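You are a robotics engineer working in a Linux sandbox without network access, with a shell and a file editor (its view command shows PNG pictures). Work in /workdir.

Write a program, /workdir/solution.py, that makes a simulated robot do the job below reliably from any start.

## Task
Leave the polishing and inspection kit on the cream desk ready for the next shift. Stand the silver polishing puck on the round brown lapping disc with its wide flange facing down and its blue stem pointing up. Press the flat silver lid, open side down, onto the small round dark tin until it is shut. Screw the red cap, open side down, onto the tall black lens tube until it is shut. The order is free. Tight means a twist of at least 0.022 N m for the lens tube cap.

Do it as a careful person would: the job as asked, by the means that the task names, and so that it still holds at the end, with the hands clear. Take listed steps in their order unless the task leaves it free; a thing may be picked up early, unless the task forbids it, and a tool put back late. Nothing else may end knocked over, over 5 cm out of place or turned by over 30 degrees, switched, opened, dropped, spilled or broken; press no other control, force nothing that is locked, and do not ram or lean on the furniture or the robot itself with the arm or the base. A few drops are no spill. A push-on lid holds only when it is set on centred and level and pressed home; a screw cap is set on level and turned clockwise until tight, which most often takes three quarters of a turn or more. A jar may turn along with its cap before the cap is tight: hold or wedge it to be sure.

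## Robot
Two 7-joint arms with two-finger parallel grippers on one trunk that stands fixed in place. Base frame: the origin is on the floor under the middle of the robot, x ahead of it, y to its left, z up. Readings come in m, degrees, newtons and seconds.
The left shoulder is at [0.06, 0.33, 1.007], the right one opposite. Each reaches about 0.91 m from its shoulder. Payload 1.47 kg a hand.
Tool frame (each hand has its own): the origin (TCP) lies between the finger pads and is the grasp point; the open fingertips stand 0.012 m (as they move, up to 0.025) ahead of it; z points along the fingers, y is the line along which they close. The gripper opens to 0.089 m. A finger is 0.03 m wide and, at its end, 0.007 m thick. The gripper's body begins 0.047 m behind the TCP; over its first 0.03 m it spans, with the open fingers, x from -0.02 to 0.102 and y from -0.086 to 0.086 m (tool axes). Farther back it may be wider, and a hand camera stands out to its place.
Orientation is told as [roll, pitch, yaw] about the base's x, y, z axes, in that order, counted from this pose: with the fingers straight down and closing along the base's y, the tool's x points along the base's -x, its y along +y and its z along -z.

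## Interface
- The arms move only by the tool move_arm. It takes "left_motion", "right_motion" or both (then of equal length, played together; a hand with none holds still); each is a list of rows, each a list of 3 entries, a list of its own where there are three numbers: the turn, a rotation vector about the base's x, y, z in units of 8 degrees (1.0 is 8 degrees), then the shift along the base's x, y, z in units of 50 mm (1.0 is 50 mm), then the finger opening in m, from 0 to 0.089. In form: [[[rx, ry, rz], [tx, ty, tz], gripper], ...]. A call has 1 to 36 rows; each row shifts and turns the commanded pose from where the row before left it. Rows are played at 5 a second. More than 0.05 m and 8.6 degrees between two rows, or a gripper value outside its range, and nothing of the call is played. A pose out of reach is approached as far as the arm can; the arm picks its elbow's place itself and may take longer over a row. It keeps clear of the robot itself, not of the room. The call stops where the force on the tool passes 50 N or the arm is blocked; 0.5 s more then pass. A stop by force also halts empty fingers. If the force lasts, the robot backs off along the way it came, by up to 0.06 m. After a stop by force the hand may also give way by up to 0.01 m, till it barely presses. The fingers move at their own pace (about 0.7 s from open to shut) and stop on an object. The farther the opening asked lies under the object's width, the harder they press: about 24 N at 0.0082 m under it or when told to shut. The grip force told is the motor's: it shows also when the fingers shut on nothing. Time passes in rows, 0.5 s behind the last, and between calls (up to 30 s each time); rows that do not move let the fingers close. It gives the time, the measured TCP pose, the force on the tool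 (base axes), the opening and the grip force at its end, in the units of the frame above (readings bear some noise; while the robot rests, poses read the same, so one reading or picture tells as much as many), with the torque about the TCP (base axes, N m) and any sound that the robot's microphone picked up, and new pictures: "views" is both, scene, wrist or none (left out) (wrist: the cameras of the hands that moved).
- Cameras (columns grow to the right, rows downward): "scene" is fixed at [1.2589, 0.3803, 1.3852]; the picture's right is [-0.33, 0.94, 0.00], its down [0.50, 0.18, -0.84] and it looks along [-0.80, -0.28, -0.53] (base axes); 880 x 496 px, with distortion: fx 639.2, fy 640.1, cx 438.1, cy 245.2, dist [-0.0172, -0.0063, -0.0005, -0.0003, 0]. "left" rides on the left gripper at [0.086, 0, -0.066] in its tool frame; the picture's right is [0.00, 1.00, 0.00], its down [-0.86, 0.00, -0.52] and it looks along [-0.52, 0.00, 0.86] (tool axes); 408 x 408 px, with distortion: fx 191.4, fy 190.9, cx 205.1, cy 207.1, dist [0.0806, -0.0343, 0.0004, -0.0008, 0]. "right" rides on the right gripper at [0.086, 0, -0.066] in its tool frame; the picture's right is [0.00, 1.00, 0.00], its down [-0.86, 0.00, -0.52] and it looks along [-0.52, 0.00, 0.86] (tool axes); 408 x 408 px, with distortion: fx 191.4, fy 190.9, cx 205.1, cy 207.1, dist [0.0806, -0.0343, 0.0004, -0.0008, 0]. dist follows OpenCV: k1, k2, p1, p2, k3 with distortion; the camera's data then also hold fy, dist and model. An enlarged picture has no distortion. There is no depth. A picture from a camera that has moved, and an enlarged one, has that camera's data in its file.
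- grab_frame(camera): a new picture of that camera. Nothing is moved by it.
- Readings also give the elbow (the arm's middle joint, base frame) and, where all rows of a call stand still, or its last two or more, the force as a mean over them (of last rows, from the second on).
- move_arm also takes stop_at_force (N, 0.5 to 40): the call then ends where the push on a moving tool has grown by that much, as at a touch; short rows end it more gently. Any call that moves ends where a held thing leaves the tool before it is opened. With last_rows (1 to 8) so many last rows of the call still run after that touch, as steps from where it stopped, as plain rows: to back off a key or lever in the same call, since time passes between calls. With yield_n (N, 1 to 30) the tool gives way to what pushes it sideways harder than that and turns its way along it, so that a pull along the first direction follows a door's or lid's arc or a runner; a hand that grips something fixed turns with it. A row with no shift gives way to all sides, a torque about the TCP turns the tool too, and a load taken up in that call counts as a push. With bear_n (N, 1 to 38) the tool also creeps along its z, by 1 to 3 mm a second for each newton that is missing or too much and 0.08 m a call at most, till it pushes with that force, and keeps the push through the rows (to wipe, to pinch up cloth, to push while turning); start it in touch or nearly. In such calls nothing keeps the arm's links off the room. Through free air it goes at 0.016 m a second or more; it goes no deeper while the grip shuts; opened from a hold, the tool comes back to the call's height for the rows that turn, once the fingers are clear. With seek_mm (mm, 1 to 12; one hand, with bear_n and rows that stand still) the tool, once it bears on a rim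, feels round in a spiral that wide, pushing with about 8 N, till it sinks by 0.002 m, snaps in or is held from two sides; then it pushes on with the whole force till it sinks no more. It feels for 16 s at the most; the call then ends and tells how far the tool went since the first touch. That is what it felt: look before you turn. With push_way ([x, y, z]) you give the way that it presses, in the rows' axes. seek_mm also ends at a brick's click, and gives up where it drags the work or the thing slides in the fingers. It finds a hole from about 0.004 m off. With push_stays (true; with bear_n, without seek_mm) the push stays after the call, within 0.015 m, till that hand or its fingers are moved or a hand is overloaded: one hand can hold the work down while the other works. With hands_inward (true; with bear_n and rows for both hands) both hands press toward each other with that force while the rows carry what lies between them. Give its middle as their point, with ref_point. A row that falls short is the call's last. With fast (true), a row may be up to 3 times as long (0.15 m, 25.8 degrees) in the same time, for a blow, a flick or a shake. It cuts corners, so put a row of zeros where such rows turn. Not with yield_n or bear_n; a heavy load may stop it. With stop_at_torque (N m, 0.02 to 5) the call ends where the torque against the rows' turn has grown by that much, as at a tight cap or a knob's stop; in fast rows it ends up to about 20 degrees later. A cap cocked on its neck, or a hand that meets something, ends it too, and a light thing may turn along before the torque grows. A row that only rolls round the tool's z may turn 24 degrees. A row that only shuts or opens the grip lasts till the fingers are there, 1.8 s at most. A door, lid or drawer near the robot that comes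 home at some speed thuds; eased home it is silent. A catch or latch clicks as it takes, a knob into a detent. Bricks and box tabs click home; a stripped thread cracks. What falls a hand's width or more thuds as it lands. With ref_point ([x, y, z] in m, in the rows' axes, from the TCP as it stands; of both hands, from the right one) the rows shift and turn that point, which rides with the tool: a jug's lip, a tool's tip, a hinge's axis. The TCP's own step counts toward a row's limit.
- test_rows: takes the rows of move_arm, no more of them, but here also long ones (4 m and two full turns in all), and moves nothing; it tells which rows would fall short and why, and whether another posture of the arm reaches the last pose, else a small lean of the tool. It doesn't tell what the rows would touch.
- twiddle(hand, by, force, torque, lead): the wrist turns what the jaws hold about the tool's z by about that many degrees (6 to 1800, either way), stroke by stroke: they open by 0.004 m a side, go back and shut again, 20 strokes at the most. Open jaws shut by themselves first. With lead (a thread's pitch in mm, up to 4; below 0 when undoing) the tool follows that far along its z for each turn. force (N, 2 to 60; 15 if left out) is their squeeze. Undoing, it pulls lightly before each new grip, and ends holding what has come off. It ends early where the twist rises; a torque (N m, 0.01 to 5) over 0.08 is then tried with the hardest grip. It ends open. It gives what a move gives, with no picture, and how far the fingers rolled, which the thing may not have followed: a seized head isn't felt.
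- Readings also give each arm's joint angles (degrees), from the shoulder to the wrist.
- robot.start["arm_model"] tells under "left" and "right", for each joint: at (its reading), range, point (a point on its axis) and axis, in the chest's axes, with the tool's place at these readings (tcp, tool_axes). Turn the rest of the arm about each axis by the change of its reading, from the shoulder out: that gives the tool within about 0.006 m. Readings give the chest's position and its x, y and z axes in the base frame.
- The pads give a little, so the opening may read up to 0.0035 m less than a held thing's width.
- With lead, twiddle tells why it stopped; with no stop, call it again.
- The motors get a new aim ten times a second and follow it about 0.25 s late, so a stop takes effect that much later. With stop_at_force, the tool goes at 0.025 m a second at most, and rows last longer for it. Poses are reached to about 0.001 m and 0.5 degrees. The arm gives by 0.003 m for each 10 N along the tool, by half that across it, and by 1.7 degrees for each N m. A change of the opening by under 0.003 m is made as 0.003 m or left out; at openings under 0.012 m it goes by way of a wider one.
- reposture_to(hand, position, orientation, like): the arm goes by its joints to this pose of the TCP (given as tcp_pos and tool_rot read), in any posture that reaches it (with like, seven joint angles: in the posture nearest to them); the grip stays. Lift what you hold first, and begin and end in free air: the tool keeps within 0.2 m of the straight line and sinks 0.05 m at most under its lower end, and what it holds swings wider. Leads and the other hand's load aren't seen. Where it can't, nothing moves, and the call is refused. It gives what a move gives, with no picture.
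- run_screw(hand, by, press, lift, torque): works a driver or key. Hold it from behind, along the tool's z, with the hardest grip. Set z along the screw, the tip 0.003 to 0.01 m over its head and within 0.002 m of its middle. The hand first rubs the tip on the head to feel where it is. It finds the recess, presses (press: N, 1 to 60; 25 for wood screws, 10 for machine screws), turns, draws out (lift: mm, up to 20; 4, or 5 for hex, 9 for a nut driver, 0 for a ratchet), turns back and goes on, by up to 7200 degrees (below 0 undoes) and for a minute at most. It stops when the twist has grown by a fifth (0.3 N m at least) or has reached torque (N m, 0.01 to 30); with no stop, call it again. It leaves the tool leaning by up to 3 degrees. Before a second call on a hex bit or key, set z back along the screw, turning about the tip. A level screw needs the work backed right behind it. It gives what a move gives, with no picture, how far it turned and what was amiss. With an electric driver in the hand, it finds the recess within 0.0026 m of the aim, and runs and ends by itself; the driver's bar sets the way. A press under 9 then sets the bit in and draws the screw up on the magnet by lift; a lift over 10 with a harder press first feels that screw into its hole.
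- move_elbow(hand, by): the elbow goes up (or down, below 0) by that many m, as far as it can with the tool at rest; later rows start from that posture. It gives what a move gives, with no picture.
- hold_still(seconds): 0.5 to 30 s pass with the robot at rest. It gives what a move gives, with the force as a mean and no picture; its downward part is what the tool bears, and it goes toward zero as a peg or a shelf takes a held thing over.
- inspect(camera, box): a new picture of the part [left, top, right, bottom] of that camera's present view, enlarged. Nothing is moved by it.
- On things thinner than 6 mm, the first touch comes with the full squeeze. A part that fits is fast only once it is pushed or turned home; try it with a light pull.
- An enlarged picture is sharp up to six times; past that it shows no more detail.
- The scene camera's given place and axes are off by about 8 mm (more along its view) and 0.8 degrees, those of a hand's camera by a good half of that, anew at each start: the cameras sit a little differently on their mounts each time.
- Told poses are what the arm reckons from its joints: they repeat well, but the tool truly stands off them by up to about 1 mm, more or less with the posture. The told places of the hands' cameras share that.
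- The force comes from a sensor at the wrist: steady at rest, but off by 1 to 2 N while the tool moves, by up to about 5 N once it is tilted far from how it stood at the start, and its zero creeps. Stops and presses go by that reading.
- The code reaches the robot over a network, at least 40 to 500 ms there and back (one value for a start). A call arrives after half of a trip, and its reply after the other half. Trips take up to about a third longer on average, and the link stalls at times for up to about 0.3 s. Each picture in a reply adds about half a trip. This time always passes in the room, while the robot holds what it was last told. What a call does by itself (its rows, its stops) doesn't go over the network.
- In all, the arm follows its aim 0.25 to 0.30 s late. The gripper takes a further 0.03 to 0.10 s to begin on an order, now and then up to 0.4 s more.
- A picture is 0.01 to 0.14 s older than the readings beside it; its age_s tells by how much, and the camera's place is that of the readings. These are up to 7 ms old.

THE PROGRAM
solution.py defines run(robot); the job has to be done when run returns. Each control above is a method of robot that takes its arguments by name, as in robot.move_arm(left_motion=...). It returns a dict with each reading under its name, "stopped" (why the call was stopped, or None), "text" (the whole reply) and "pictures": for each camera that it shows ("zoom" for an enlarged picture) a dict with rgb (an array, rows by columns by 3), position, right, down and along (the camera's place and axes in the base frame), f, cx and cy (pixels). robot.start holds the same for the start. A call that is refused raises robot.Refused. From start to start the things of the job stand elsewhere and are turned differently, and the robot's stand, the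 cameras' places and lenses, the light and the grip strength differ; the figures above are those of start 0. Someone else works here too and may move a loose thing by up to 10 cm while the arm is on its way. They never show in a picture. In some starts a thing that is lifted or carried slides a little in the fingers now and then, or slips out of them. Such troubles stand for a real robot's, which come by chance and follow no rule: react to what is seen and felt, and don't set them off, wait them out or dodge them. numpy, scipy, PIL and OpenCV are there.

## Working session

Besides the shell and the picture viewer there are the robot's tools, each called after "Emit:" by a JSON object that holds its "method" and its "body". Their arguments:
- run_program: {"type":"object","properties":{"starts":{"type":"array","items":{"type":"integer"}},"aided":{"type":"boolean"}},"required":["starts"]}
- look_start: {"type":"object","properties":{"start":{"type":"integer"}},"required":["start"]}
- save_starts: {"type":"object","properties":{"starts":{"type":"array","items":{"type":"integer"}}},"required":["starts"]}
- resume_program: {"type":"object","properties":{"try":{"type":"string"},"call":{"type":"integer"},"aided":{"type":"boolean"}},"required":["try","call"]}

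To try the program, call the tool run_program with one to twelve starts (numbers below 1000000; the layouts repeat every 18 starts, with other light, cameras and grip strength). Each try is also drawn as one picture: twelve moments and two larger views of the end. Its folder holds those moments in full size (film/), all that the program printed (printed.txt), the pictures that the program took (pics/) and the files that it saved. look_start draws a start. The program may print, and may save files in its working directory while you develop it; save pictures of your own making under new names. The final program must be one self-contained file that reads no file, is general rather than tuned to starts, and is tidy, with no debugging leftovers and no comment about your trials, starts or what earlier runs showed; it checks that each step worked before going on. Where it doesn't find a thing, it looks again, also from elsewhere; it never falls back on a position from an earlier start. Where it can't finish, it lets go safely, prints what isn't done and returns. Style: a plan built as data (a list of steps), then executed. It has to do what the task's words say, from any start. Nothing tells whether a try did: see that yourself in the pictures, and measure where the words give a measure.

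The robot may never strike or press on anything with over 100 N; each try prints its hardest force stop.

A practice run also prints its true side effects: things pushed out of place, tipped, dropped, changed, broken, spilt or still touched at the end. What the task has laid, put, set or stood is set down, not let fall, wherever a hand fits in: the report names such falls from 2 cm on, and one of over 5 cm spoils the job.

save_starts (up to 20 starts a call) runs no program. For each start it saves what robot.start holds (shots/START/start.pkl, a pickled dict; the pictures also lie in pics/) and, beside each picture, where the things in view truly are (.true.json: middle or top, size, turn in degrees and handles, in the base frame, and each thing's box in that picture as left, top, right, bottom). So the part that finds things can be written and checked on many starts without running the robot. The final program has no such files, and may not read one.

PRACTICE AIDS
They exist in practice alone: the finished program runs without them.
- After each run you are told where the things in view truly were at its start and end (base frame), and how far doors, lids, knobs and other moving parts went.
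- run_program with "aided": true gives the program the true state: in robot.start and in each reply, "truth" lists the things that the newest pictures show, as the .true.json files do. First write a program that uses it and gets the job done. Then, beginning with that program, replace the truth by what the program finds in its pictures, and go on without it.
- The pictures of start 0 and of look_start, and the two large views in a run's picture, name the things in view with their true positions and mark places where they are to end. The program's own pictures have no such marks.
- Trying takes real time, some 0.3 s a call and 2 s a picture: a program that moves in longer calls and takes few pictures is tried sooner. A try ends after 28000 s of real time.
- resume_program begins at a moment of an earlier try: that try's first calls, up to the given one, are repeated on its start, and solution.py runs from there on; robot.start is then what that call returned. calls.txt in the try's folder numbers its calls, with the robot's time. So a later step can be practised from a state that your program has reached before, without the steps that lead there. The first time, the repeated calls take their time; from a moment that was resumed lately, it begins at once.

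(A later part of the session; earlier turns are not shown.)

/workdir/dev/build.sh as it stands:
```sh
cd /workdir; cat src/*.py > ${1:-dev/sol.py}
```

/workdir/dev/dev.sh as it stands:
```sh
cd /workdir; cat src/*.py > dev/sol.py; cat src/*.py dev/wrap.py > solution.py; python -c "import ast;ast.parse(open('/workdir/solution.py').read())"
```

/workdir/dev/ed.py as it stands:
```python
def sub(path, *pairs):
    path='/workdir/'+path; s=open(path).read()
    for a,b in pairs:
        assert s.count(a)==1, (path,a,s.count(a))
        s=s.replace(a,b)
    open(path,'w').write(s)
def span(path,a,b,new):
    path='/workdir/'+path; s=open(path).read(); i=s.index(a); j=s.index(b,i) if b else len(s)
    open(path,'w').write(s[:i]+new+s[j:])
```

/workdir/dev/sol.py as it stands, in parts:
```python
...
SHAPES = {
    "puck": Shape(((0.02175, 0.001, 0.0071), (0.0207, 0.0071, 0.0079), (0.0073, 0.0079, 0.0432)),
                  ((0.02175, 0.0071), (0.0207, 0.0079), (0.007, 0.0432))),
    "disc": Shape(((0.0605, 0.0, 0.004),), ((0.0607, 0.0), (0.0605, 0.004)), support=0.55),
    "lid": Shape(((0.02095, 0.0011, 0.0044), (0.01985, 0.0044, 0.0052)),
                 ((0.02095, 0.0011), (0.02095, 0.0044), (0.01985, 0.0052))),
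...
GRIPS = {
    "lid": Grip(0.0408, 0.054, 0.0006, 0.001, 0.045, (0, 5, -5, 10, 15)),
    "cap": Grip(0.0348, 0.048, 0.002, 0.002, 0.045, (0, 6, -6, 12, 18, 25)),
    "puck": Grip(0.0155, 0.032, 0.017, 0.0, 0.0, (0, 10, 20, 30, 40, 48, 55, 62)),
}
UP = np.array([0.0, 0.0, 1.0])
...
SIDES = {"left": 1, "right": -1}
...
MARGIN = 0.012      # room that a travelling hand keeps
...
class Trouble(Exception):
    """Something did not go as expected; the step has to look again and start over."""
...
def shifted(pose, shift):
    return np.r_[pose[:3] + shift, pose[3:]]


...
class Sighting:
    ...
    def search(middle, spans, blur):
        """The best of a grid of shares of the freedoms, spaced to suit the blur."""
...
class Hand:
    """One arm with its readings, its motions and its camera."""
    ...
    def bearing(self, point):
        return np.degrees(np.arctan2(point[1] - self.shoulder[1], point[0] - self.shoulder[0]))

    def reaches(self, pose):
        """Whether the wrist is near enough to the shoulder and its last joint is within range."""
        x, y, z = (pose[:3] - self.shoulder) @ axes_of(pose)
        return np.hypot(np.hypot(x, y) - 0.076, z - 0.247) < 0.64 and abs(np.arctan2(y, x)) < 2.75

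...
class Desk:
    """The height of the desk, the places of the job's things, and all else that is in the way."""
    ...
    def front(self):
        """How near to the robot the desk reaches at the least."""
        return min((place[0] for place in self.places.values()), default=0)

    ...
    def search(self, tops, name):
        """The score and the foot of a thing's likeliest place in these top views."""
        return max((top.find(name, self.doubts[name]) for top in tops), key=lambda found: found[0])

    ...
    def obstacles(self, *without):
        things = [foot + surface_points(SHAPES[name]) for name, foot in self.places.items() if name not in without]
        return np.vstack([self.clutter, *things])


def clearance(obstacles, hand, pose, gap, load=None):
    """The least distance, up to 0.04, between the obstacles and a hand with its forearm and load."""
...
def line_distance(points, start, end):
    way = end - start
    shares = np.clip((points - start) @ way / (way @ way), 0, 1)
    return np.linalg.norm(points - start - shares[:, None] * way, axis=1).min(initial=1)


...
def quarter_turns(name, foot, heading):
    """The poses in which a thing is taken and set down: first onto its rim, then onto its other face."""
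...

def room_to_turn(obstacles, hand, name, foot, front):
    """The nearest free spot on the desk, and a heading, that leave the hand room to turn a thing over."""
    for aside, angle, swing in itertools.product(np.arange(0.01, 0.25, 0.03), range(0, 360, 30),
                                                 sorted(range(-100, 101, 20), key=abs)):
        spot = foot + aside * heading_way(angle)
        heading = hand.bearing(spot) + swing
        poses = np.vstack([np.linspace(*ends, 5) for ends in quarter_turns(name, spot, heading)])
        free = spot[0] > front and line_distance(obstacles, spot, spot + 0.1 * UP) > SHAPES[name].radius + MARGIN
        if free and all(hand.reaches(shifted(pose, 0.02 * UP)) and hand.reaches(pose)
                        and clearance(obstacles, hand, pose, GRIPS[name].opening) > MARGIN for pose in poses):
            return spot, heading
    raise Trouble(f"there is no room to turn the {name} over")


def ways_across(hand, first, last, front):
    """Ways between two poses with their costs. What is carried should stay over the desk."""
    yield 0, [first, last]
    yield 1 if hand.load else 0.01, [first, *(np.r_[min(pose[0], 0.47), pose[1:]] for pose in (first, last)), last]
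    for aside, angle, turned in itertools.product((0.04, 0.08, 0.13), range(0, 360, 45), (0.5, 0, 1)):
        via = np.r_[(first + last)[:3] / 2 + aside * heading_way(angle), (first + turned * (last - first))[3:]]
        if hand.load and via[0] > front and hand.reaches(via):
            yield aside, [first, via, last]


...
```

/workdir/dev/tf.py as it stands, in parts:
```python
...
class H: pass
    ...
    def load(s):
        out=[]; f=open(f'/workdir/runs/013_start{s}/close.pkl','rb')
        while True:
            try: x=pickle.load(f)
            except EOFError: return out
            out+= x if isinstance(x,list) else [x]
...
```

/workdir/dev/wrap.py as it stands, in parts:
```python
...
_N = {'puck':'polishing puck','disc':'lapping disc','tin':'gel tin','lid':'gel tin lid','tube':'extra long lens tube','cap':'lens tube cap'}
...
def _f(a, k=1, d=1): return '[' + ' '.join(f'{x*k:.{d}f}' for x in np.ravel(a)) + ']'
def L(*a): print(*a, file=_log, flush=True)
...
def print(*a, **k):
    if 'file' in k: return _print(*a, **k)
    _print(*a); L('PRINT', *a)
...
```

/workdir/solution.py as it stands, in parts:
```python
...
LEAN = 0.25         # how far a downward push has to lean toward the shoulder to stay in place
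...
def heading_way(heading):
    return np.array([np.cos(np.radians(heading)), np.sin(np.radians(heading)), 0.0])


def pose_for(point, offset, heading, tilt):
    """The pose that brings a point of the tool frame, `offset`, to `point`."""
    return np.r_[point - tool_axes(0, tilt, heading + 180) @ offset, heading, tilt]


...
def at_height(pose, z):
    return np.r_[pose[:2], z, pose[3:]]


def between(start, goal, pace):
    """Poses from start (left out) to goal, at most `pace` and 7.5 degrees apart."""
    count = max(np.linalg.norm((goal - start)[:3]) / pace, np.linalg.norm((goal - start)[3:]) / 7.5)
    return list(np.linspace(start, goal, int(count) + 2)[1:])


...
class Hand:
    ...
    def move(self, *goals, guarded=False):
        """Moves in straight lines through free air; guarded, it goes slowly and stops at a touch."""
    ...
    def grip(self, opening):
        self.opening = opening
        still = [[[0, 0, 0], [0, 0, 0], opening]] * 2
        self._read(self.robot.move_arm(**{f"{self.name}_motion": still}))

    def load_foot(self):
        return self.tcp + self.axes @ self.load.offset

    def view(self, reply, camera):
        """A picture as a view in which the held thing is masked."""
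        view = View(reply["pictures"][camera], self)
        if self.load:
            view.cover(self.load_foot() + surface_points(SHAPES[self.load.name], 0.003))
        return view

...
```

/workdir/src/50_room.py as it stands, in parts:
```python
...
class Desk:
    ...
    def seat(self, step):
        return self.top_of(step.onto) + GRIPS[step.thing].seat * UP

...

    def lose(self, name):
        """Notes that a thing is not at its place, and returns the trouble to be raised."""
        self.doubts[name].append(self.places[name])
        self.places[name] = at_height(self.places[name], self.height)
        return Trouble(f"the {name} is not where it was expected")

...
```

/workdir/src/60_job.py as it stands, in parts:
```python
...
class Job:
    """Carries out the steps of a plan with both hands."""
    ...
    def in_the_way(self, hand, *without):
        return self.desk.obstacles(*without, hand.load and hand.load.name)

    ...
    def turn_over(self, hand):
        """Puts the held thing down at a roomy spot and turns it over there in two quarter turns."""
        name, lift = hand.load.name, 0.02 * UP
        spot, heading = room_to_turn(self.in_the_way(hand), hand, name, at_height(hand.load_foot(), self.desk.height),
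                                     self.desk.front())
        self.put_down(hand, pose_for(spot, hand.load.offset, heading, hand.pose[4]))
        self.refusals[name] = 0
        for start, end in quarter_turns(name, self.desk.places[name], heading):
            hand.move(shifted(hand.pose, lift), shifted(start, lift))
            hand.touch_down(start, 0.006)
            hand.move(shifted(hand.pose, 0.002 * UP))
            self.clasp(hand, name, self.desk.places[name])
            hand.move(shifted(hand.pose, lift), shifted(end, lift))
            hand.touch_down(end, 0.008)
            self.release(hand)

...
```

```bash
cd /workdir && python3 - <<'E'
import sys; sys.path.insert(0,'dev')
from ed import *
sub('src/50_room.py',('np.arange(0.01, 0.25, 0.03), range(0, 360, 30),','np.arange(0.01, 0.5, 0.03), range(0, 360, 10),'))
span('src/50_room.py','def room_to_turn','def ways_across','''def room_to_turn(obstacles, hand, name, foot, front):
    """The nearest free spot on the desk, and a heading, that leave the hand room to turn a thing over."""
    grid = itertools.product(front + np.arange(0, 0.2, 0.02), foot[1] + np.arange(-0.5, 0.5, 0.02), foot[2:])
    spots = [spot for spot in np.array(list(grid)) if abs(spot[1]) < 0.55
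             and line_distance(obstacles, spot, spot + 0.1 * UP) > SHAPES[name].radius + MARGIN]
    for spot, swing in itertools.product(sorted(spots, key=lambda each: np.linalg.norm(each - foot)),
                                         sorted(range(-100, 101, 20), key=abs)):
        heading = hand.bearing(spot) + swing
        poses = np.vstack([np.linspace(*ends, 5) for ends in quarter_turns(name, spot, heading)])
        if all(hand.reaches(shifted(pose, 0.02 * UP)) and hand.reaches(pose)
               and clearance(obstacles, hand, pose, GRIPS[name].opening) > MARGIN for pose in poses):
            return spot, heading
    raise Trouble(f"there is no room to turn the {name} over")


''')
E
sh dev/build.sh; cat > dev/t16.py <<'E'
import sys,pickle,glob,time,copy,re; sys.path.insert(0,'dev')
from sol import *
def H(n):
    h=Hand.__new__(Hand); h.side=SIDES[n]; h.shoulder=np.array([0.06,0.33*h.side,1.007]); return h
seen={}
for f in sorted(glob.glob('runs/03*_start*/digest2.pkl')):
    if '037' not in f: seen[int(re.search(r'start(\d+)',f)[1])%18]=f
for k,f in sorted(seen.items()):
    _,_,d=pickle.load(open(f,'rb')); D=Desk(); D.__dict__.update(d); out=[]
    for n in SIDES:
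        t=time.time()
        try: r=room_to_turn(D.obstacles('lid'),H(n),'lid',D.places['tin'],D.front()); r=(r[0][:2].round(2).tolist(),round(r[1]))
        except Trouble as e: r=None
        out.append(f'{r} {time.time()-t:.0f}s')
    print(k,D.places['tin'][:2].round(2),round(D.front(),3),*out)
E
python3 dev/t16.py
```

```text
Traceback (most recent call last):
  File "/workdir/dev/t16.py", line 12, in <module>
    try: r=room_to_turn(D.obstacles('lid'),H(n),'lid',D.places['tin'],D.front()); r=(r[0][:2].round(2).tolist(),round(r[1]))
                                                      ~~~~~~~~^^^^^^^
KeyError: 'tin'
```

```bash
cd /workdir && sed -i "s/    if '037' not in f: seen/    if '037' not in f and len(pickle.load(open(f,'rb'))[2]['places'])==6: seen/; s/runs\/03\*_start/runs\/0[23]*_start/" dev/t16.py && python3 dev/t16.py
```

```text
0 [0.66 0.06] 0.516 ([0.6, 0.04], 32) 1s ([0.56, -0.0], 74) 1s
1 [ 0.63 -0.12] 0.532 ([0.57, -0.02], 26) 2s ([0.61, -0.06], -74) 1s
2 [ 0.65 -0.1 ] 0.596 ([0.6, -0.04], 46) 1s ([0.6, -0.08], -15) 1s
3 [ 0.69 -0.02] 0.523 ([0.56, -0.01], 26) 1s ([0.56, -0.01], 72) 1s
4 [ 0.64 -0.05] 0.57 ([0.57, 0.19], -56) 2s ([0.57, -0.09], 65) 1s
5 [0.56 0.07] 0.562 None 4s ([0.56, -0.33], 20) 3s
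6 [ 0.55 -0.12] 0.516 ([0.52, -0.06], -80) 1s ([0.54, -0.18], 78) 1s
7 [ 0.65 -0.03] 0.539 ([0.56, 0.15], 0) 2s ([0.58, -0.17], -23) 2s
8 [ 0.68 -0.19] 0.564 ([0.56, -0.05], -97) 2s ([0.6, -0.15], -82) 1s
9 [0.58 0.11] 0.548 ([0.63, 0.05], 34) 1s ([0.55, 0.01], -45) 1s
10 [ 0.71 -0.18] 0.562 ([0.6, -0.08], 43) 2s ([0.64, -0.22], -49) 1s
11 [0.6 0. ] 0.518 ([0.56, 0.04], -50) 1s ([0.56, 0.04], -43) 1s
12 [ 0.66 -0.23] 0.555 ([0.58, -0.01], 46) 2s ([0.56, -0.37], 55) 2s
13 [ 0.59 -0.07] 0.568 None 4s ([0.57, -0.13], 61) 0s
14 [0.55 0.06] 0.547 ([0.55, 0.12], -83) 0s ([0.55, 0.0], 94) 0s
15 [ 0.6  -0.02] 0.528 ([0.53, -0.04], 21) 1s ([0.55, -0.06], 49) 1s
16 [ 0.63 -0.01] 0.544 ([0.56, 0.03], 50) 1s ([0.56, 0.03], -64) 1s
17 [ 0.59 -0.1 ] 0.59 ([0.61, -0.04], -114) 0s ([0.59, -0.16], 97) 0s
```

```bash
cd /workdir && python3 - <<'E'
import sys; sys.path.insert(0,'dev')
from ed import *
span('src/50_room.py','def room_to_turn','def ways_across','''def room_to_turn(obstacles, hand, name, spots):
    """The first of these spots, and a heading, that leave the hand room to turn a thing over."""
    free = [spot for spot in spots if line_distance(obstacles, spot, spot + 0.1 * UP) > SHAPES[name].radius + MARGIN]
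    for spot, swing in itertools.product(free, sorted(range(-100, 101, 20), key=abs)):
        heading = hand.bearing(spot) + swing
        poses = np.vstack([np.linspace(*ends, 5) for ends in quarter_turns(name, spot, heading)])
        if all(hand.reaches(shifted(pose, 0.02 * UP)) and hand.reaches(pose)
               and clearance(obstacles, hand, pose, GRIPS[name].opening) > MARGIN for pose in poses):
            return spot, heading
    raise Trouble(f"there is no room to turn the {name} over")


''')
sub('src/50_room.py',('''    def lose(self, name):''','''    def spots_near(self, point):
        """Spots all over the part of the desk that the job's things span, the nearest first."""
        x, y, _ = np.transpose(list(self.places.values()))
        grid = itertools.product(np.arange(x.min(), x.max(), 0.02), np.arange(y.min() - 0.1, y.max() + 0.1, 0.02))
        return sorted((np.r_[spot, self.height] for spot in grid), key=lambda spot: np.linalg.norm(spot - point))

    def lose(self, name):'''))
sub('src/60_job.py',('''room_to_turn(self.in_the_way(hand), hand, name, at_height(hand.load_foot(), self.desk.height),
                                     self.desk.front())''','''room_to_turn(self.in_the_way(hand), hand, name, self.desk.spots_near(hand.load_foot()))'''))
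E
cat > dev/fault6.py <<'E'


# forced drops on the target's rim, and a forced flip of the lid
_rng = np.random.default_rng(int(_tm.time() * 1000) % 100000 + __import__('os').getpid())
_D = {'lid': LIDS, 'puck': PUCKS, 'a': _rng.uniform(0, 360), 'flip': FLIPS}
_la = Job.land
def _l(s, hand, step, heading, tilt):
    if _D.get(step.thing) and not _D.pop('skip' + step.thing, 0):
        _D[step.thing] -= 1; seat = s.desk.seat(step)
        d = _rng.uniform(23, 34) if step.thing == 'lid' else _rng.uniform(63, 72)
        for _ in range(50):
            _D['a'] += _rng.uniform(70, 110); p = at_height(pose_for(seat + d / 1000 * heading_way(_D['a']), hand.load.offset, heading, tilt), hand.tcp[2])
            if (seat + d / 1000 * heading_way(_D['a']))[0] > 0.53 and hand.reaches(p) and all(clearance(s.in_the_way(hand), hand, q, 0.06, hand.load) > 0.006 for q in between(hand.pose, p, 0.01)): break
        hand.move(p)
        L('PRINT drop', step.thing, round(d), round(_D['a']) % 360); hand.load = None; hand.grip(0.06); hand.grip(0.0)
        raise Trouble('forced drop')
    return _la(s, hand, step, heading, tilt)
Job.land = _l
_so = Job.set_on
def _s(s, hand, step):
    if step.thing == 'lid' and _D['flip']:
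        _D['flip'] -= 1; L('PRINT forced flip'); return s.turn_over(hand)
    return _so(s, hand, step)
Job.set_on = _s
Job.screw = lambda s, hand, step: True
_fl = fit_leaning
def fit_leaning(*a):
    global fit_shape
    keep = fit_shape; fit_shape = _fit
    try: r = _fl(*a)
    finally: fit_shape = keep
    _S.setdefault('leans', []).append(r); return r
_le = Job.find_leaning
def _lean(s, step):
    _S['leans'] = []; t = _tm.process_time(); r = _le(s, step); _D['skip' + step.thing] = r
    if _S['leans']:
        b = max(_S['leans'], key=lambda x: x.support); tr = _T.get(_N[step.thing])
        L('PRINT LEAN', step.thing, r, len(_S['leans']), f'{b.support:.2f} tilt {np.degrees(np.arccos((b.top - b.foot)[2] / np.linalg.norm(b.top - b.foot))):.0f} {_tm.process_time() - t:.0f}s', *(['true', tr['tilt'], _f((b.top + b.foot) / 2 - tr['centre'], 1000, 0)] if tr else []))
        _pk.dump((dict(vars(b.view), log=(np.exp(b.view.log) - 20).round().astype(np.uint8)), step.thing, dict(s.desk.places), tr), open(f"lean{_S['n']}.pkl", 'wb'))
    return r
Job.find_leaning = _lean
E
cat > dev/f6.sh <<'E'
cd /workdir; sh dev/dev.sh; sed "s/LIDS/$1/; s/PUCKS/$2/; s/FLIPS/$3/" dev/fault6.py >> solution.py
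E
cat > dev/s6.sh <<'E'
for r in "$@"; do echo "=== $r"; grep -n "PRINT\|TRUTH \(lid\|puck\|tin\)\|GRIP lid\|FIT.*lid.*sup 0.[0-6]\|snap" runs/$r/log.txt | sed "s/PRINT trouble while trying to [^:]*:/TROUBLE/; s/ bearing.* room/ room/; s/ d \[[^]]*\]//; s/:   /:/; s/PRINT //; s/:.*snap.*/:SNAP/; s/\(TRUTH [a-z]*\) \[[^]]*\]/\1/; s/ [0-9.]*s$//" | cut -c1-100 | tr '\n' '|'; echo; done
E
sh dev/f6.sh 2 1 0; awk 'length>120' src/*.py; sed -i "s/'lid',D.places\['tin'\],D.front())/'lid',D.spots_near(D.places['tin']))/" dev/t16.py; python3 dev/t16.py | grep None
```

```text
13 [ 0.59 -0.07] 0.568 None 2s ([0.57, -0.12], 62) 0s
```

Emit:
{"method": "run_program", "body": {"starts": [140,141,144,146,150,145], "aided": true}}

```text
start 140: the program ran to its end; ended at 789 s after 436 calls; force stops 0; side effects: none; picture: runs/039_start140/film.png
truly, at the start (base frame, m): polishing puck middle [0.586, 0.3, 0.771], turned -7.0 degrees; lapping disc middle [0.675, 0.165, 0.752], turned 123.0 degrees; gel tin middle [0.545, 0.062, 0.758], turned -105.0 degrees; extra long lens tube middle [0.729, -0.329, 0.8], turned -145.0 degrees; microscope head middle [0.762, 0.363, 1.02], slid to 0.0238 (shut 0.0, open 0.024); stereo microscope power button middle [0.633, 0.433, 0.778], slid to -0.0 (shut 0.0, open 0.002); stereo microscope middle [0.766, 0.363, 0.916], turned -90.0 degrees; microscope focus knob middle [0.866, 0.325, 0.9], turned to 297.5 degrees (shut 0.0, open 300.0); lens tube cap middle [0.57, -0.239, 0.756], turned -90.0 degrees; mounted lens middle [0.6, 0.503, 0.756], turned -90.0 degrees; gel tin lid middle [0.58, -0.059, 0.752], turned -90.0 degrees; parts box middle [0.76, -0.039, 0.775], turned -90.0 degrees; lens case middle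 [0.655, -0.33, 0.761], turned -90.0 degrees; parts box middle [0.672, -0.451, 0.8], turned -96.0 degrees; tied patch cord middle [0.918, 0.097, 0.755], turned -95.0 degrees
truly, at the end (base frame, m): polishing puck middle [0.674, 0.166, 0.775], turned 13.0 degrees; lapping disc middle [0.675, 0.165, 0.752], turned 123.0 degrees; gel tin middle [0.544, 0.065, 0.758], turned -101.0 degrees; extra long lens tube middle [0.729, -0.327, 0.8], turned -145.0 degrees; mounted lens middle [0.6, 0.503, 0.756], turned -90.0 degrees; microscope head middle [0.762, 0.363, 1.02], slid to 0.0238 (shut 0.0, open 0.024); parts box middle [0.672, -0.451, 0.8], turned -96.0 degrees; microscope zoom knob middle [0.786, 0.41, 1.01], turned to 0.0 degrees (shut 0.0, open 120.0); lens tube cap middle [0.729, -0.327, 0.858], turned -100.0 degrees; lens case middle [0.655, -0.33, 0.761], turned -90.0 degrees
truly, parts that move: microscope head slides from 0 (shut) to 24 (open) mm: 23.8 at the start, 23.8 to 23.8 on the way, 23.8 at the end; stereo microscope power button slides from 0 (shut) to 2 (open) mm: -0 at the start, -0 to -0 on the way, -0 at the end; microscope focus knob turns from 0 (shut) to 300 (open) degrees: 297.5 at the start, 297.5 to 297.5 on the way, 297.5 at the end; microscope zoom knob turns from 0 (shut) to 120 (open) degrees: 0 at the start, 0 to 0 on the way, 0 at the end; spare lamp supply current dial turns from 0 (shut) to 180 (open) degrees: 0 at the start, 0 to 0 on the way, 0 at the end
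trouble while trying to press the lid onto the tin: forced drop
done: screw the cap onto the lens tube
trouble while trying to stand the puck on the lapping disc: the puck is not where it was expected
trouble while trying to press the lid onto the tin: forced drop
trouble while trying to stand the puck on the lapping disc: forced drop
done: press the lid onto the tin
done: stand the puck on the lapping disc

start 141: the program ran to its end; ended at 670 s after 380 calls; force stops 0; side effects: none; picture: runs/039_start141/film.png
truly, at the start (base frame, m): polishing puck middle [0.649, 0.14, 0.771], turned 1.0 degrees; lapping disc middle [0.756, 0.155, 0.752], turned 173.0 degrees; gel tin middle [0.597, -0.027, 0.758], turned 74.0 degrees; extra long lens tube middle [0.591, -0.212, 0.8], turned 10.0 degrees; lens tube cap middle [0.529, -0.35, 0.756], turned -90.0 degrees; mounted lens middle [0.6, 0.503, 0.756], turned -90.0 degrees; gel tin lid middle [0.539, -0.17, 0.752], turned -90.0 degrees; spare lamp supply current dial middle [0.444, 0.863, 0.848], turned to 0.0 degrees (shut 0.0, open 180.0); stereo microscope power button middle [0.633, 0.433, 0.778], slid to -0.0 (shut 0.0, open 0.002); spare amplifier middle [0.62, 0.89, 1.03], turned -108.0 degrees; microscope head middle [0.762, 0.363, 1.02], slid to 0.0238 (shut 0.0, open 0.024); lens case middle [0.614, -0.441, 0.761], turned -90.0 degrees
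truly, at the end (base frame, m): polishing puck middle [0.758, 0.154, 0.775], turned 38.0 degrees; lapping disc middle [0.756, 0.155, 0.752], turned 173.0 degrees; gel tin middle [0.598, -0.028, 0.758], turned 73.0 degrees; extra long lens tube middle [0.593, -0.212, 0.8], turned 9.0 degrees; parts box middle [0.631, -0.562, 0.8], turned -96.0 degrees; mounted lens middle [0.6, 0.503, 0.756], turned -90.0 degrees; lens case middle [0.614, -0.441, 0.761], turned -90.0 degrees; microscope head middle [0.762, 0.363, 1.02], slid to 0.0238 (shut 0.0, open 0.024); microscope zoom knob middle [0.786, 0.41, 1.01], turned to 0.0 degrees (shut 0.0, open 120.0); lens tube cap middle [0.593, -0.212, 0.858], turned -76.0 degrees; spare lamp supply current dial middle [0.444, 0.863, 0.848], turned to 0.0 degrees (shut 0.0, open 180.0)
truly, parts that move: spare lamp supply current dial turns from 0 (shut) to 180 (open) degrees: 0 at the start, 0 to 0 on the way, 0 at the end; stereo microscope power button slides from 0 (shut) to 2 (open) mm: -0 at the start, -0 to -0 on the way, -0 at the end; microscope head slides from 0 (shut) to 24 (open) mm: 23.8 at the start, 23.8 to 23.8 on the way, 23.8 at the end; microscope zoom knob turns from 0 (shut) to 120 (open) degrees: 0 at the start, 0 to 0 on the way, 0 at the end; microscope focus knob turns from 0 (shut) to 300 (open) degrees: 297.5 at the start, 297.5 to 297.5 on the way, 297.5 at the end
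trouble while trying to press the lid onto the tin: forced drop
done: screw the cap onto the lens tube
trouble while trying to stand the puck on the lapping disc: forced drop
trouble while trying to press the lid onto the tin: forced drop
done: stand the puck on the lapping disc
done: press the lid onto the tin

start 144: the program ran to its end; ended at 752 s after 398 calls; force stops 0; side effects: none; picture: runs/039_start144/film.png
truly, at the start (base frame, m): polishing puck middle [0.727, 0.172, 0.771], turned 160.0 degrees; lapping disc middle [0.556, 0.165, 0.752], turned 98.0 degrees; gel tin middle [0.657, 0.057, 0.758], turned -41.0 degrees; extra long lens tube middle [0.599, -0.352, 0.8], turned -142.0 degrees; mounted lens middle [0.6, 0.503, 0.756], turned -90.0 degrees; spare amplifier middle [0.62, 0.89, 1.03], turned -108.0 degrees; stereo microscope power button middle [0.633, 0.433, 0.778], slid to -0.0 (shut 0.0, open 0.002); microscope zoom knob middle [0.786, 0.41, 1.01], turned to 0.0 degrees (shut 0.0, open 120.0); gel tin lid middle [0.525, -0.17, 0.752], turned -90.0 degrees; lens tube cap middle [0.515, -0.35, 0.756], turned -90.0 degrees; spare lamp supply middle [0.62, 0.89, 0.85], turned -108.0 degrees; microscope head middle [0.762, 0.363, 1.02], slid to 0.0238 (shut 0.0, open 0.024); lens case middle [0.6, -0.441, 0.761], turned -90.0 degrees; stereo microscope middle [0.766, 0.363, 0.916], turned -90.0 degrees; parts box middle [0.705, -0.15, 0.775], turned -90.0 degrees
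truly, at the end (base frame, m): polishing puck middle [0.557, 0.166, 0.775], turned 163.0 degrees; lapping disc middle [0.556, 0.165, 0.752], turned 98.0 degrees; gel tin middle [0.657, 0.057, 0.758], turned -41.0 degrees; extra long lens tube middle [0.602, -0.352, 0.8], turned -140.0 degrees; lens tube cap middle [0.602, -0.352, 0.858], turned 50.0 degrees; parts box middle [0.617, -0.562, 0.8], turned -96.0 degrees; lens case middle [0.6, -0.441, 0.761], turned -90.0 degrees; mounted lens middle [0.6, 0.503, 0.756], turned -90.0 degrees; microscope head middle [0.762, 0.363, 1.02], slid to 0.0238 (shut 0.0, open 0.024); microscope zoom knob middle [0.786, 0.41, 1.01], turned to 0.0 degrees (shut 0.0, open 120.0)
truly, parts that move: stereo microscope power button slides from 0 (shut) to 2 (open) mm: -0 at the start, -0 to -0 on the way, -0 at the end; microscope zoom knob turns from 0 (shut) to 120 (open) degrees: 0 at the start, 0 to 0 on the way, 0 at the end; microscope head slides from 0 (shut) to 24 (open) mm: 23.8 at the start, 23.8 to 23.8 on the way, 23.8 at the end; microscope focus knob turns from 0 (shut) to 300 (open) degrees: 297.5 at the start, 297.5 to 297.5 on the way, 297.5 at the end; spare lamp supply current dial turns from 0 (shut) to 180 (open) degrees: 0 at the start, 0 to 0 on the way, 0 at the end
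trouble while trying to press the lid onto the tin: forced drop
done: screw the cap onto the lens tube
trouble while trying to stand the puck on the lapping disc: forced drop
trouble while trying to press the lid onto the tin: forced drop
trouble while trying to stand the puck on the lapping disc: the puck slipped out of the fingers
done: press the lid onto the tin
done: stand the puck on the lapping disc

start 146: the program ran to its end; ended at 686 s after 377 calls; force stops 0; side effects: none; picture: runs/039_start146/film.png
truly, at the start (base frame, m): polishing puck middle [0.849, -0.042, 0.771], turned -38.0 degrees; lapping disc middle [0.702, 0.092, 0.752], turned 6.0 degrees; gel tin middle [0.652, -0.096, 0.758], turned 34.0 degrees; extra long lens tube middle [0.598, -0.381, 0.8], turned 85.0 degrees; mounted lens middle [0.65, 0.453, 0.756], turned -90.0 degrees; spare amplifier middle [0.67, 0.84, 1.03], turned -108.0 degrees; stereo microscope power button middle [0.683, 0.383, 0.778], slid to -0.0 (shut 0.0, open 0.002); spare lamp supply middle [0.67, 0.84, 0.85], turned -108.0 degrees; microscope zoom knob middle [0.836, 0.36, 1.01], turned to 0.0 degrees (shut 0.0, open 120.0); microscope head middle [0.812, 0.313, 1.02], slid to 0.0238 (shut 0.0, open 0.024); lens tube cap middle [0.691, -0.4, 0.756], turned -90.0 degrees; stereo microscope middle [0.816, 0.313, 0.916], turned -90.0 degrees; gel tin lid middle [0.701, -0.22, 0.752], turned -90.0 degrees
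truly, at the end (base frame, m): polishing puck middle [0.7, 0.091, 0.775], turned -54.0 degrees; lapping disc middle [0.702, 0.092, 0.752], turned 6.0 degrees; gel tin middle [0.651, -0.1, 0.758], turned 34.0 degrees; extra long lens tube middle [0.598, -0.381, 0.8], turned 85.0 degrees; lens tube cap middle [0.598, -0.381, 0.858], turned -89.0 degrees; spare amplifier gain dial middle [0.495, 0.818, 1.028], turned to 0.0 degrees (shut 0.0, open 180.0); spare lamp supply current dial middle [0.494, 0.813, 0.848], turned to 0.0 degrees (shut 0.0, open 180.0); mounted lens middle [0.65, 0.453, 0.756], turned -90.0 degrees; spare amplifier middle [0.67, 0.84, 1.03], turned -108.0 degrees; microscope head middle [0.812, 0.313, 1.02], slid to 0.0238 (shut 0.0, open 0.024)
truly, parts that move: stereo microscope power button slides from 0 (shut) to 2 (open) mm: -0 at the start, -0 to -0 on the way, -0 at the end; microscope zoom knob turns from 0 (shut) to 120 (open) degrees: 0 at the start, 0 to 0 on the way, 0 at the end; microscope head slides from 0 (shut) to 24 (open) mm: 23.8 at the start, 23.8 to 23.8 on the way, 23.8 at the end; spare lamp supply current dial turns from 0 (shut) to 180 (open) degrees: 0 at the start, 0 to 0 on the way, 0 at the end; microscope focus knob turns from 0 (shut) to 300 (open) degrees: 297.5 at the start, 297.5 to 297.5 on the way, 297.5 at the end; spare amplifier gain dial turns from 0 (shut) to 180 (open) degrees: 0 at the start, 0 to 0 on the way, 0 at the end
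trouble while trying to press the lid onto the tin: forced drop
done: screw the cap onto the lens tube
trouble while trying to stand the puck on the lapping disc: forced drop
trouble while trying to press the lid onto the tin: forced drop
done: stand the puck on the lapping disc
done: press the lid onto the tin

start 150: the program ran to its end; ended at 885 s after 437 calls; force stops 0; side effects: none; picture: runs/039_start150/film.png
truly, at the start (base frame, m): polishing puck middle [0.819, 0.143, 0.771], turned 16.0 degrees; lapping disc middle [0.584, 0.123, 0.752], turned -94.0 degrees; gel tin middle [0.555, -0.117, 0.758], turned 39.0 degrees; extra long lens tube middle [0.642, -0.356, 0.8], turned -52.0 degrees; mounted lens middle [0.6, 0.503, 0.756], turned -90.0 degrees; lens tube cap middle [0.517, -0.35, 0.756], turned -90.0 degrees; stereo microscope power button middle [0.633, 0.433, 0.778], slid to -0.0 (shut 0.0, open 0.002); lens case middle [0.602, -0.441, 0.761], turned -90.0 degrees; spare amplifier middle [0.62, 0.89, 1.03], turned -108.0 degrees; gel tin lid middle [0.527, -0.17, 0.752], turned -90.0 degrees; microscope head middle [0.762, 0.363, 1.02], slid to 0.0238 (shut 0.0, open 0.024); parts box middle [0.619, -0.562, 0.8], turned -96.0 degrees; spare lamp supply middle [0.62, 0.89, 0.85], turned -108.0 degrees; stereo microscope middle [0.766, 0.363, 0.916], turned -90.0 degrees; parts box middle [0.707, -0.15, 0.775], turned -90.0 degrees; microscope focus knob middle [0.866, 0.325, 0.9], turned to 297.5 degrees (shut 0.0, open 300.0)
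truly, at the end (base frame, m): polishing puck middle [0.581, 0.124, 0.775], turned 31.0 degrees; lapping disc middle [0.584, 0.123, 0.752], turned -94.0 degrees; gel tin middle [0.553, -0.116, 0.758], turned 39.0 degrees; extra long lens tube middle [0.642, -0.356, 0.8], turned -54.0 degrees; lens tube cap middle [0.642, -0.356, 0.858], turned -50.0 degrees; parts box middle [0.619, -0.562, 0.8], turned -96.0 degrees; mounted lens middle [0.6, 0.503, 0.756], turned -90.0 degrees; lens case middle [0.602, -0.441, 0.761], turned -90.0 degrees; microscope head middle [0.762, 0.363, 1.02], slid to 0.0238 (shut 0.0, open 0.024); microscope zoom knob middle [0.786, 0.41, 1.01], turned to 0.0 degrees (shut 0.0, open 120.0)
truly, parts that move: stereo microscope power button slides from 0 (shut) to 2 (open) mm: -0 at the start, -0 to -0 on the way, -0 at the end; microscope head slides from 0 (shut) to 24 (open) mm: 23.8 at the start, 23.8 to 23.8 on the way, 23.8 at the end; microscope focus knob turns from 0 (shut) to 300 (open) degrees: 297.5 at the start, 297.5 to 297.5 on the way, 297.5 at the end; microscope zoom knob turns from 0 (shut) to 120 (open) degrees: 0 at the start, 0 to 0 on the way, 0 at the end; spare lamp supply current dial turns from 0 (shut) to 180 (open) degrees: 0 at the start, 0 to 0 on the way, 0 at the end
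trouble while trying to press the lid onto the tin: forced drop
done: screw the cap onto the lens tube
trouble while trying to stand the puck on the lapping disc: the puck is not where it was expected
trouble while trying to press the lid onto the tin: forced drop
trouble while trying to stand the puck on the lapping disc: forced drop
done: press the lid onto the tin
done: stand the puck on the lapping disc

start 145: the program ran to its end; ended at 645 s after 349 calls; force stops 0; side effects: none; picture: runs/039_start145/film.png
truly, at the start (base frame, m): polishing puck middle [0.784, 0.145, 0.771], turned -16.0 degrees; lapping disc middle [0.6, 0.134, 0.752], turned 26.0 degrees; gel tin middle [0.629, -0.114, 0.758], turned -2.0 degrees; extra long lens tube middle [0.53, -0.153, 0.8], turned 148.0 degrees; spare amplifier middle [0.62, 0.89, 1.03], turned -108.0 degrees; spare lamp supply current dial middle [0.444, 0.863, 0.848], turned to 0.0 degrees (shut 0.0, open 180.0); lens tube cap middle [0.627, -0.35, 0.756], turned -90.0 degrees; mounted lens middle [0.6, 0.503, 0.756], turned -90.0 degrees; gel tin lid middle [0.637, -0.17, 0.752], turned -90.0 degrees; spare lamp supply middle [0.62, 0.89, 0.85], turned -108.0 degrees; stereo microscope power button middle [0.633, 0.433, 0.778], slid to -0.0 (shut 0.0, open 0.002); lens case middle [0.712, -0.441, 0.761], turned -90.0 degrees; microscope head middle [0.762, 0.363, 1.02], slid to 0.0238 (shut 0.0, open 0.024); parts box middle [0.729, -0.562, 0.8], turned -96.0 degrees; parts box middle [0.817, -0.15, 0.775], turned -90.0 degrees
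truly, at the end (base frame, m): polishing puck middle [0.6, 0.135, 0.775], turned -41.0 degrees; lapping disc middle [0.6, 0.134, 0.752], turned 26.0 degrees; gel tin middle [0.592, -0.052, 0.758], turned -4.0 degrees; extra long lens tube middle [0.531, -0.154, 0.8], turned 150.0 degrees; mounted lens middle [0.6, 0.503, 0.756], turned -90.0 degrees; microscope head middle [0.762, 0.363, 1.02], slid to 0.0238 (shut 0.0, open 0.024); microscope zoom knob middle [0.786, 0.41, 1.01], turned to 0.0 degrees (shut 0.0, open 120.0); lens tube cap middle [0.531, -0.154, 0.858], turned -67.0 degrees; parts box middle [0.729, -0.562, 0.8], turned -96.0 degrees; spare lamp supply current dial middle [0.444, 0.863, 0.848], turned to 0.0 degrees (shut 0.0, open 180.0); lens case middle [0.712, -0.441, 0.761], turned -90.0 degrees
truly, parts that move: spare lamp supply current dial turns from 0 (shut) to 180 (open) degrees: 0 at the start, 0 to 0 on the way, 0 at the end; stereo microscope power button slides from 0 (shut) to 2 (open) mm: -0 at the start, -0 to -0 on the way, -0 at the end; microscope head slides from 0 (shut) to 24 (open) mm: 23.8 at the start, 23.8 to 23.8 on the way, 23.8 at the end; microscope zoom knob turns from 0 (shut) to 120 (open) degrees: 0 at the start, 0 to 0 on the way, 0 at the end
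trouble while trying to press the lid onto the tin: forced drop
done: screw the cap onto the lens tube
trouble while trying to stand the puck on the lapping disc: forced drop
trouble while trying to press the lid onto the tin: forced drop
done: stand the puck on the lapping disc
done: press the lid onto the tin
```

```bash
cd /workdir && sh dev/build.sh solution.py; sh dev/s6.sh 039_start140 039_start141 039_start144 039_start146 039_start150 039_start145; grep -n -B4 -A2 "TRUTH tin" runs/039_start145/log.txt | cut -c1-140
```

```text
=== 039_start140
89:GRIP lid left [-36.5 0.0] room 30.5|107:drop lid 33 92|108:TRUTH lid [0.543, 0.101, 0.76] tilt 23|111:TROUBLE forced drop|161:done: screw the cap onto the lens tube|170:TRUTH puck [0.534, 0.349, 0.771] tilt 0|174:TROUBLE the puck is not where it was expected|201:FIT 19 lid [540.87 100.91 750.67] sup 0.49 true [0.543, 0.101] 0.747 23|202:LEAN lid True 225 0.92 tilt 22 8s true 23 [0 1 0]|203:GRIP lid left [94.8 0.0] room 14.2|225:TRUTH lid [0.541, 0.064, 0.768] tilt 0|227:GRIP lid left [-28.9 0.0] room 7.9|242:drop lid 25 241|243:TRUTH lid [0.533, 0.035, 0.763] tilt 31|246:TROUBLE forced drop|274:LEAN puck False 225 0.23 tilt 6 8s true 0 [166 -108 4]|289:drop puck 65 315|290:TRUTH puck [0.725, 0.109, 0.774] tilt 7|293:TROUBLE forced drop|320:FIT 26 lid [530.31 40.44 748.75] sup 0.47 true [0.533, 0.035] 0.746 31|321:LEAN lid True 225 0.79 tilt 33 8s true 31 [0 1 3]|322:GRIP lid left [-111.8 0.0] room 8.8|340:TRUTH lid [0.543, 0.062, 0.77] tilt 0|342:GRIP lid left [21.1 0.0] room 8.0|356:GRIP lid left [21.3 0.0] room 8.0|368:SNAP|373:done: press the lid onto the tin|380:LEAN puck True 225 0.76 tilt 8 8s true 7 [1 2 0]|394:TRUTH puck [0.674, 0.166, 0.775] tilt 0|401:done: stand the puck on the lapping disc|
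=== 039_start141
89:GRIP lid right [108.6 -5.0] room 13.7|108:drop lid 32 52|109:TRUTH lid [0.615, -0.004, 0.763] tilt 31|112:TROUBLE forced drop|164:done: screw the cap onto the lens tube|179:drop puck 68 147|180:TRUTH puck [0.687, 0.2, 0.773] tilt 5|183:TROUBLE forced drop|210:FIT 20 lid [612.63 -4.56 751.68] sup 0.59 true [0.615, -0.004] 0.747 31|211:LEAN lid True 225 0.87 tilt 33 8s true 31 [-1 -0 1]|212:GRIP lid right [60.4 0.0] room 2.6|233:TRUTH lid [0.593, -0.027, 0.768] tilt 0|235:GRIP lid right [9.5 0.0] room 8.0|246:drop lid 33 248|247:TRUTH lid [0.587, -0.058, 0.762] tilt 29|250:TROUBLE forced drop|278:LEAN puck True 225 0.63 tilt 6 9s true 5 [-1 0 -1]|292:TRUTH puck [0.758, 0.154, 0.775] tilt 0|299:done: stand the puck on the lapping disc|305:FIT 28 lid [583.29 -56.73 748.79] sup 0.39 true [0.587, -0.058] 0.746 29|306:LEAN lid True 225 0.81 tilt 29 8s true 29 [-2 -0 0]|307:GRIP lid right [-122.7 0.0] room 4.8|323:TRUTH lid [0.593, -0.029, 0.768] tilt 0|325:GRIP lid right [9.4 0.0] room 8.0|339:GRIP lid right [-0.7 0.0] room 7.9|349:SNAP|354:done: press the lid onto the tin|
=== 039_start144
89:GRIP lid left [-46.9 0.0] room 40.0|105:drop lid 30 10|106:TRUTH lid [0.675, 0.057, 0.768] tilt 0|109:TROUBLE forced drop|158:done: screw the cap onto the lens tube|173:drop puck 67 90|174:TRUTH puck [0.555, 0.246, 0.774] tilt 6|177:TROUBLE forced drop|204:FIT 20 lid [652.00 58.71 752.23] sup 0.34 true [0.675, 0.057] 0.766 0|205:LEAN lid False 225 0.27 tilt 40 8s true 0 [-25 -6 -3]|206:GRIP lid left [-23.9 0.0] room 8.0|219:drop lid 27 195|220:TRUTH lid [0.63, 0.04, 0.762] tilt 27|223:TROUBLE forced drop|251:LEAN puck True 225 0.72 tilt 7 9s true 6 [-1 1 -1]|257:TRUTH puck [0.555, 0.247, 0.775] tilt 0|261:TROUBLE the puck slipped out of the fingers|288:FIT 25 lid [628.42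 40.12 748.23] sup 0.43 true [0.63, 0.04] 0.748 27|289:LEAN lid True 225 0.83 tilt 29 8s true 27 [-1 0 1]|290:GRIP lid left [-147.0 0.0] room 11.5|310:TRUTH lid [0.656, 0.059, 0.77] tilt 0|312:GRIP lid left [-24.6 0.0] room 8.0|320:SNAP|325:done: press the lid onto the tin|332:LEAN puck False 225 0.33 tilt 6 8s true 0 [-69 16 1]|354:done: stand the puck on the lapping disc|
=== 039_start146
89:GRIP lid right [9.7 0.0] room 28.8|105:drop lid 25 312|106:TRUTH lid [0.67, -0.121, 0.763] tilt 30|109:TROUBLE forced drop|156:done: screw the cap onto the lens tube|173:drop puck 70 45|174:TRUTH puck [0.756, 0.154, 0.774] tilt 6|177:TROUBLE forced drop|204:FIT 20 lid [668.18 -124.34 748.03] sup 0.51 true [0.67, -0.121] 0.748 30|205:LEAN lid True 225 0.78 tilt 29 7s true 30 [-1 -1 -2]|206:GRIP lid right [-51.2 0.0] room 9.4|223:TRUTH lid [0.648, -0.098, 0.768] tilt 0|225:GRIP lid right [21.5 0.0] room 8.0|236:drop lid 31 137|237:TRUTH lid [0.63, -0.078, 0.763] tilt 30|240:TROUBLE forced drop|268:LEAN puck True 225 0.69 tilt 7 8s true 6 [0 -2 -2]|285:TRUTH puck [0.7, 0.091, 0.775] tilt 0|292:done: stand the puck on the lapping disc|298:FIT 28 lid [629.53 -78.63 748.03] sup 0.46 true [0.63, -0.078] 0.746 30|299:LEAN lid True 225 0.85 tilt 29 8s true 30 [-2 -1 -2]|300:GRIP lid right [143.9 0.0] room 10.8|319:TRUTH lid [0.652, -0.098, 0.77] tilt 0|321:GRIP lid right [-28.5 0.0] room 7.9|337:GRIP lid right [-28.7 0.0] room 7.9|346:SNAP|351:done: press the lid onto the tin|
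=== 039_start150
89:GRIP lid right [49.1 0.0] room 25.8|108:drop lid 24 109|109:TRUTH lid [0.545, -0.089, 0.763] tilt 29|112:TROUBLE forced drop|160:done: screw the cap onto the lens tube|169:TRUTH puck [0.723, 0.152, 0.771] tilt 0|173:TROUBLE the puck is not where it was expected|200:FIT 19 lid [543.41 -90.53 751.74] sup 0.47 true [0.545, -0.089] 0.746 29|201:LEAN lid True 225 0.87 tilt 29 8s true 29 [-1 1 -2]|202:GRIP lid right [106.5 0.0] room 10.3|223:TRUTH lid [0.55, -0.118, 0.768] tilt 0|225:GRIP lid right [23.3 0.0] room 8.1|238:drop lid 25 217|239:TRUTH lid [0.537, -0.141, 0.763] tilt 30|242:TROUBLE forced drop|270:LEAN puck False 225 0.28 tilt 5 8s true 0 [-229 -42 0]|283:drop puck 67 315|284:TRUTH puck [0.641, 0.07, 0.774] tilt 6|287:TROUBLE forced drop|314:FIT 26 lid [534.24 -137.68 748.33] sup 0.39 true [0.537, -0.141] 0.749 30|315:LEAN lid True 225 0.89 tilt 29 8s true 30 [0 0 -2]|316:GRIP lid right [51.6 0.0] room 10.1|337:TRUTH lid [0.558, -0.114, 0.768] tilt 0|339:GRIP lid right [23.3 0.0] room 8.1|353:GRIP lid right [23.4 0.0] room 8.0|365:SNAP|370:done: press the lid onto the tin|377:LEAN puck True 225 0.85 tilt 7 8s true 6 [-1 -0 -0]|393:TRUTH puck [0.581, 0.124, 0.775] tilt 0|400:done: stand the puck on the lapping disc|
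=== 039_start145
89:GRIP lid right [-74.3 0.0] room 22.6|105:drop lid 31 354|106:TRUTH tin [0.591, -0.051, 0.758] tilt 0|107:TRUTH lid [0.661, -0.123, 0.752] tilt 0|110:TROUBLE forced drop|158:done: screw the cap onto the lens tube|176:drop puck 67 87|177:TRUTH puck [0.604, 0.214, 0.774] tilt 6|180:TROUBLE forced drop|207:FIT 20 lid [585.70 -53.72 751.30] sup 0.26 true [0.661, -0.123] 0.75 0|208:LEAN lid False 225 0.16 tilt 40 8s true 0 [-88 64 18]|209:GRIP lid right [19.1 0.0] room 29.4|224:drop lid 27 167|225:TRUTH lid [0.561, -0.049, 0.763] tilt 31|228:TROUBLE forced drop|256:LEAN puck True 225 0.70 tilt 6 8s true 6 [1 0 -1]|263:TRUTH puck [0.605, 0.214, 0.775] tilt 1|279:done: stand the puck on the lapping disc|285:FIT 27 lid [560.45 -51.31 749.51] sup 0.29 true [0.561, -0.049] 0.746 31|286:LEAN lid True 225 0.67 tilt 29 8s true 31 [4 0 2]|287:GRIP lid right [-0.9 0.0] room 8.4|304:TRUTH lid [0.592, -0.052, 0.77] tilt 0|306:GRIP lid right [27.5 0.0] room 7.9|314:SNAP|319:done: press the lid onto the tin|
102-122 217s r move<go<hover 16 [588.8 -130.0 810.8] [0.4 -0.3 -159.5] F [0.1 0.1 -0.1] Tz 0.0 g 42.4 j3/7 17 8 
103-   FIT 14 tin [631.79 -115.35 751.54] d [0.8 -1.4 0.8] sup 0.93 true [0.629, -0.114] 0.75 0
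104-124 219s r move<_l<set_on 4 [662.7 -119.8 811.1] [0.0 -0.1 -159.1] F [0.0 0.1 -0.2] Tz 0.0 g 42.4 j3/7 16 6 
105-PRINT drop lid 31 354
106:   TRUTH tin [0.629, -0.114, 0.758] [0.591, -0.051, 0.758] tilt 0
107-   TRUTH lid [0.661, -0.12, 0.789] [0.661, -0.123, 0.752] tilt 0
108-125 220s r grip<_l<set_on 2 [662.3 -119.8 810.6] [0.0 -0.1 -159.1] F [-0.1 0.2 -0.1] Tz 0.0 g 60.0 0.0 j3/7 16 6 
```

```bash
cd /workdir && ls && cat dev/f6.sh && cat dev/s6.sh && cat dev/build.sh && wc -l src/* solution.py
```

```text
dev
old
pics
runs
shots
solution.py
src
start0
cd /workdir; sh dev/dev.sh; sed "s/LIDS/$1/; s/PUCKS/$2/; s/FLIPS/$3/" dev/fault6.py >> solution.py
for r in "$@"; do echo "=== $r"; grep -n "PRINT\|TRUTH \(lid\|puck\|tin\)\|GRIP lid\|FIT.*lid.*sup 0.[0-6]\|snap" runs/$r/log.txt | sed "s/PRINT trouble while trying to [^:]*:/TROUBLE/; s/ bearing.* room/ room/; s/ d \[[^]]*\]//; s/:   /:/; s/PRINT //; s/:.*snap.*/:SNAP/; s/\(TRUTH [a-z]*\) \[[^]]*\]/\1/; s/ [0-9.]*s$//" | cut -c1-100 | tr '\n' '|'; echo; done
cd /workdir; cat src/*.py > ${1:-dev/sol.py}
   219 src/10_head.py
   188 src/20_view.py
   130 src/30_fit.py
   177 src/40_hand.py
   183 src/50_room.py
   377 src/60_job.py
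  1274 solution.py
  2548 total
```

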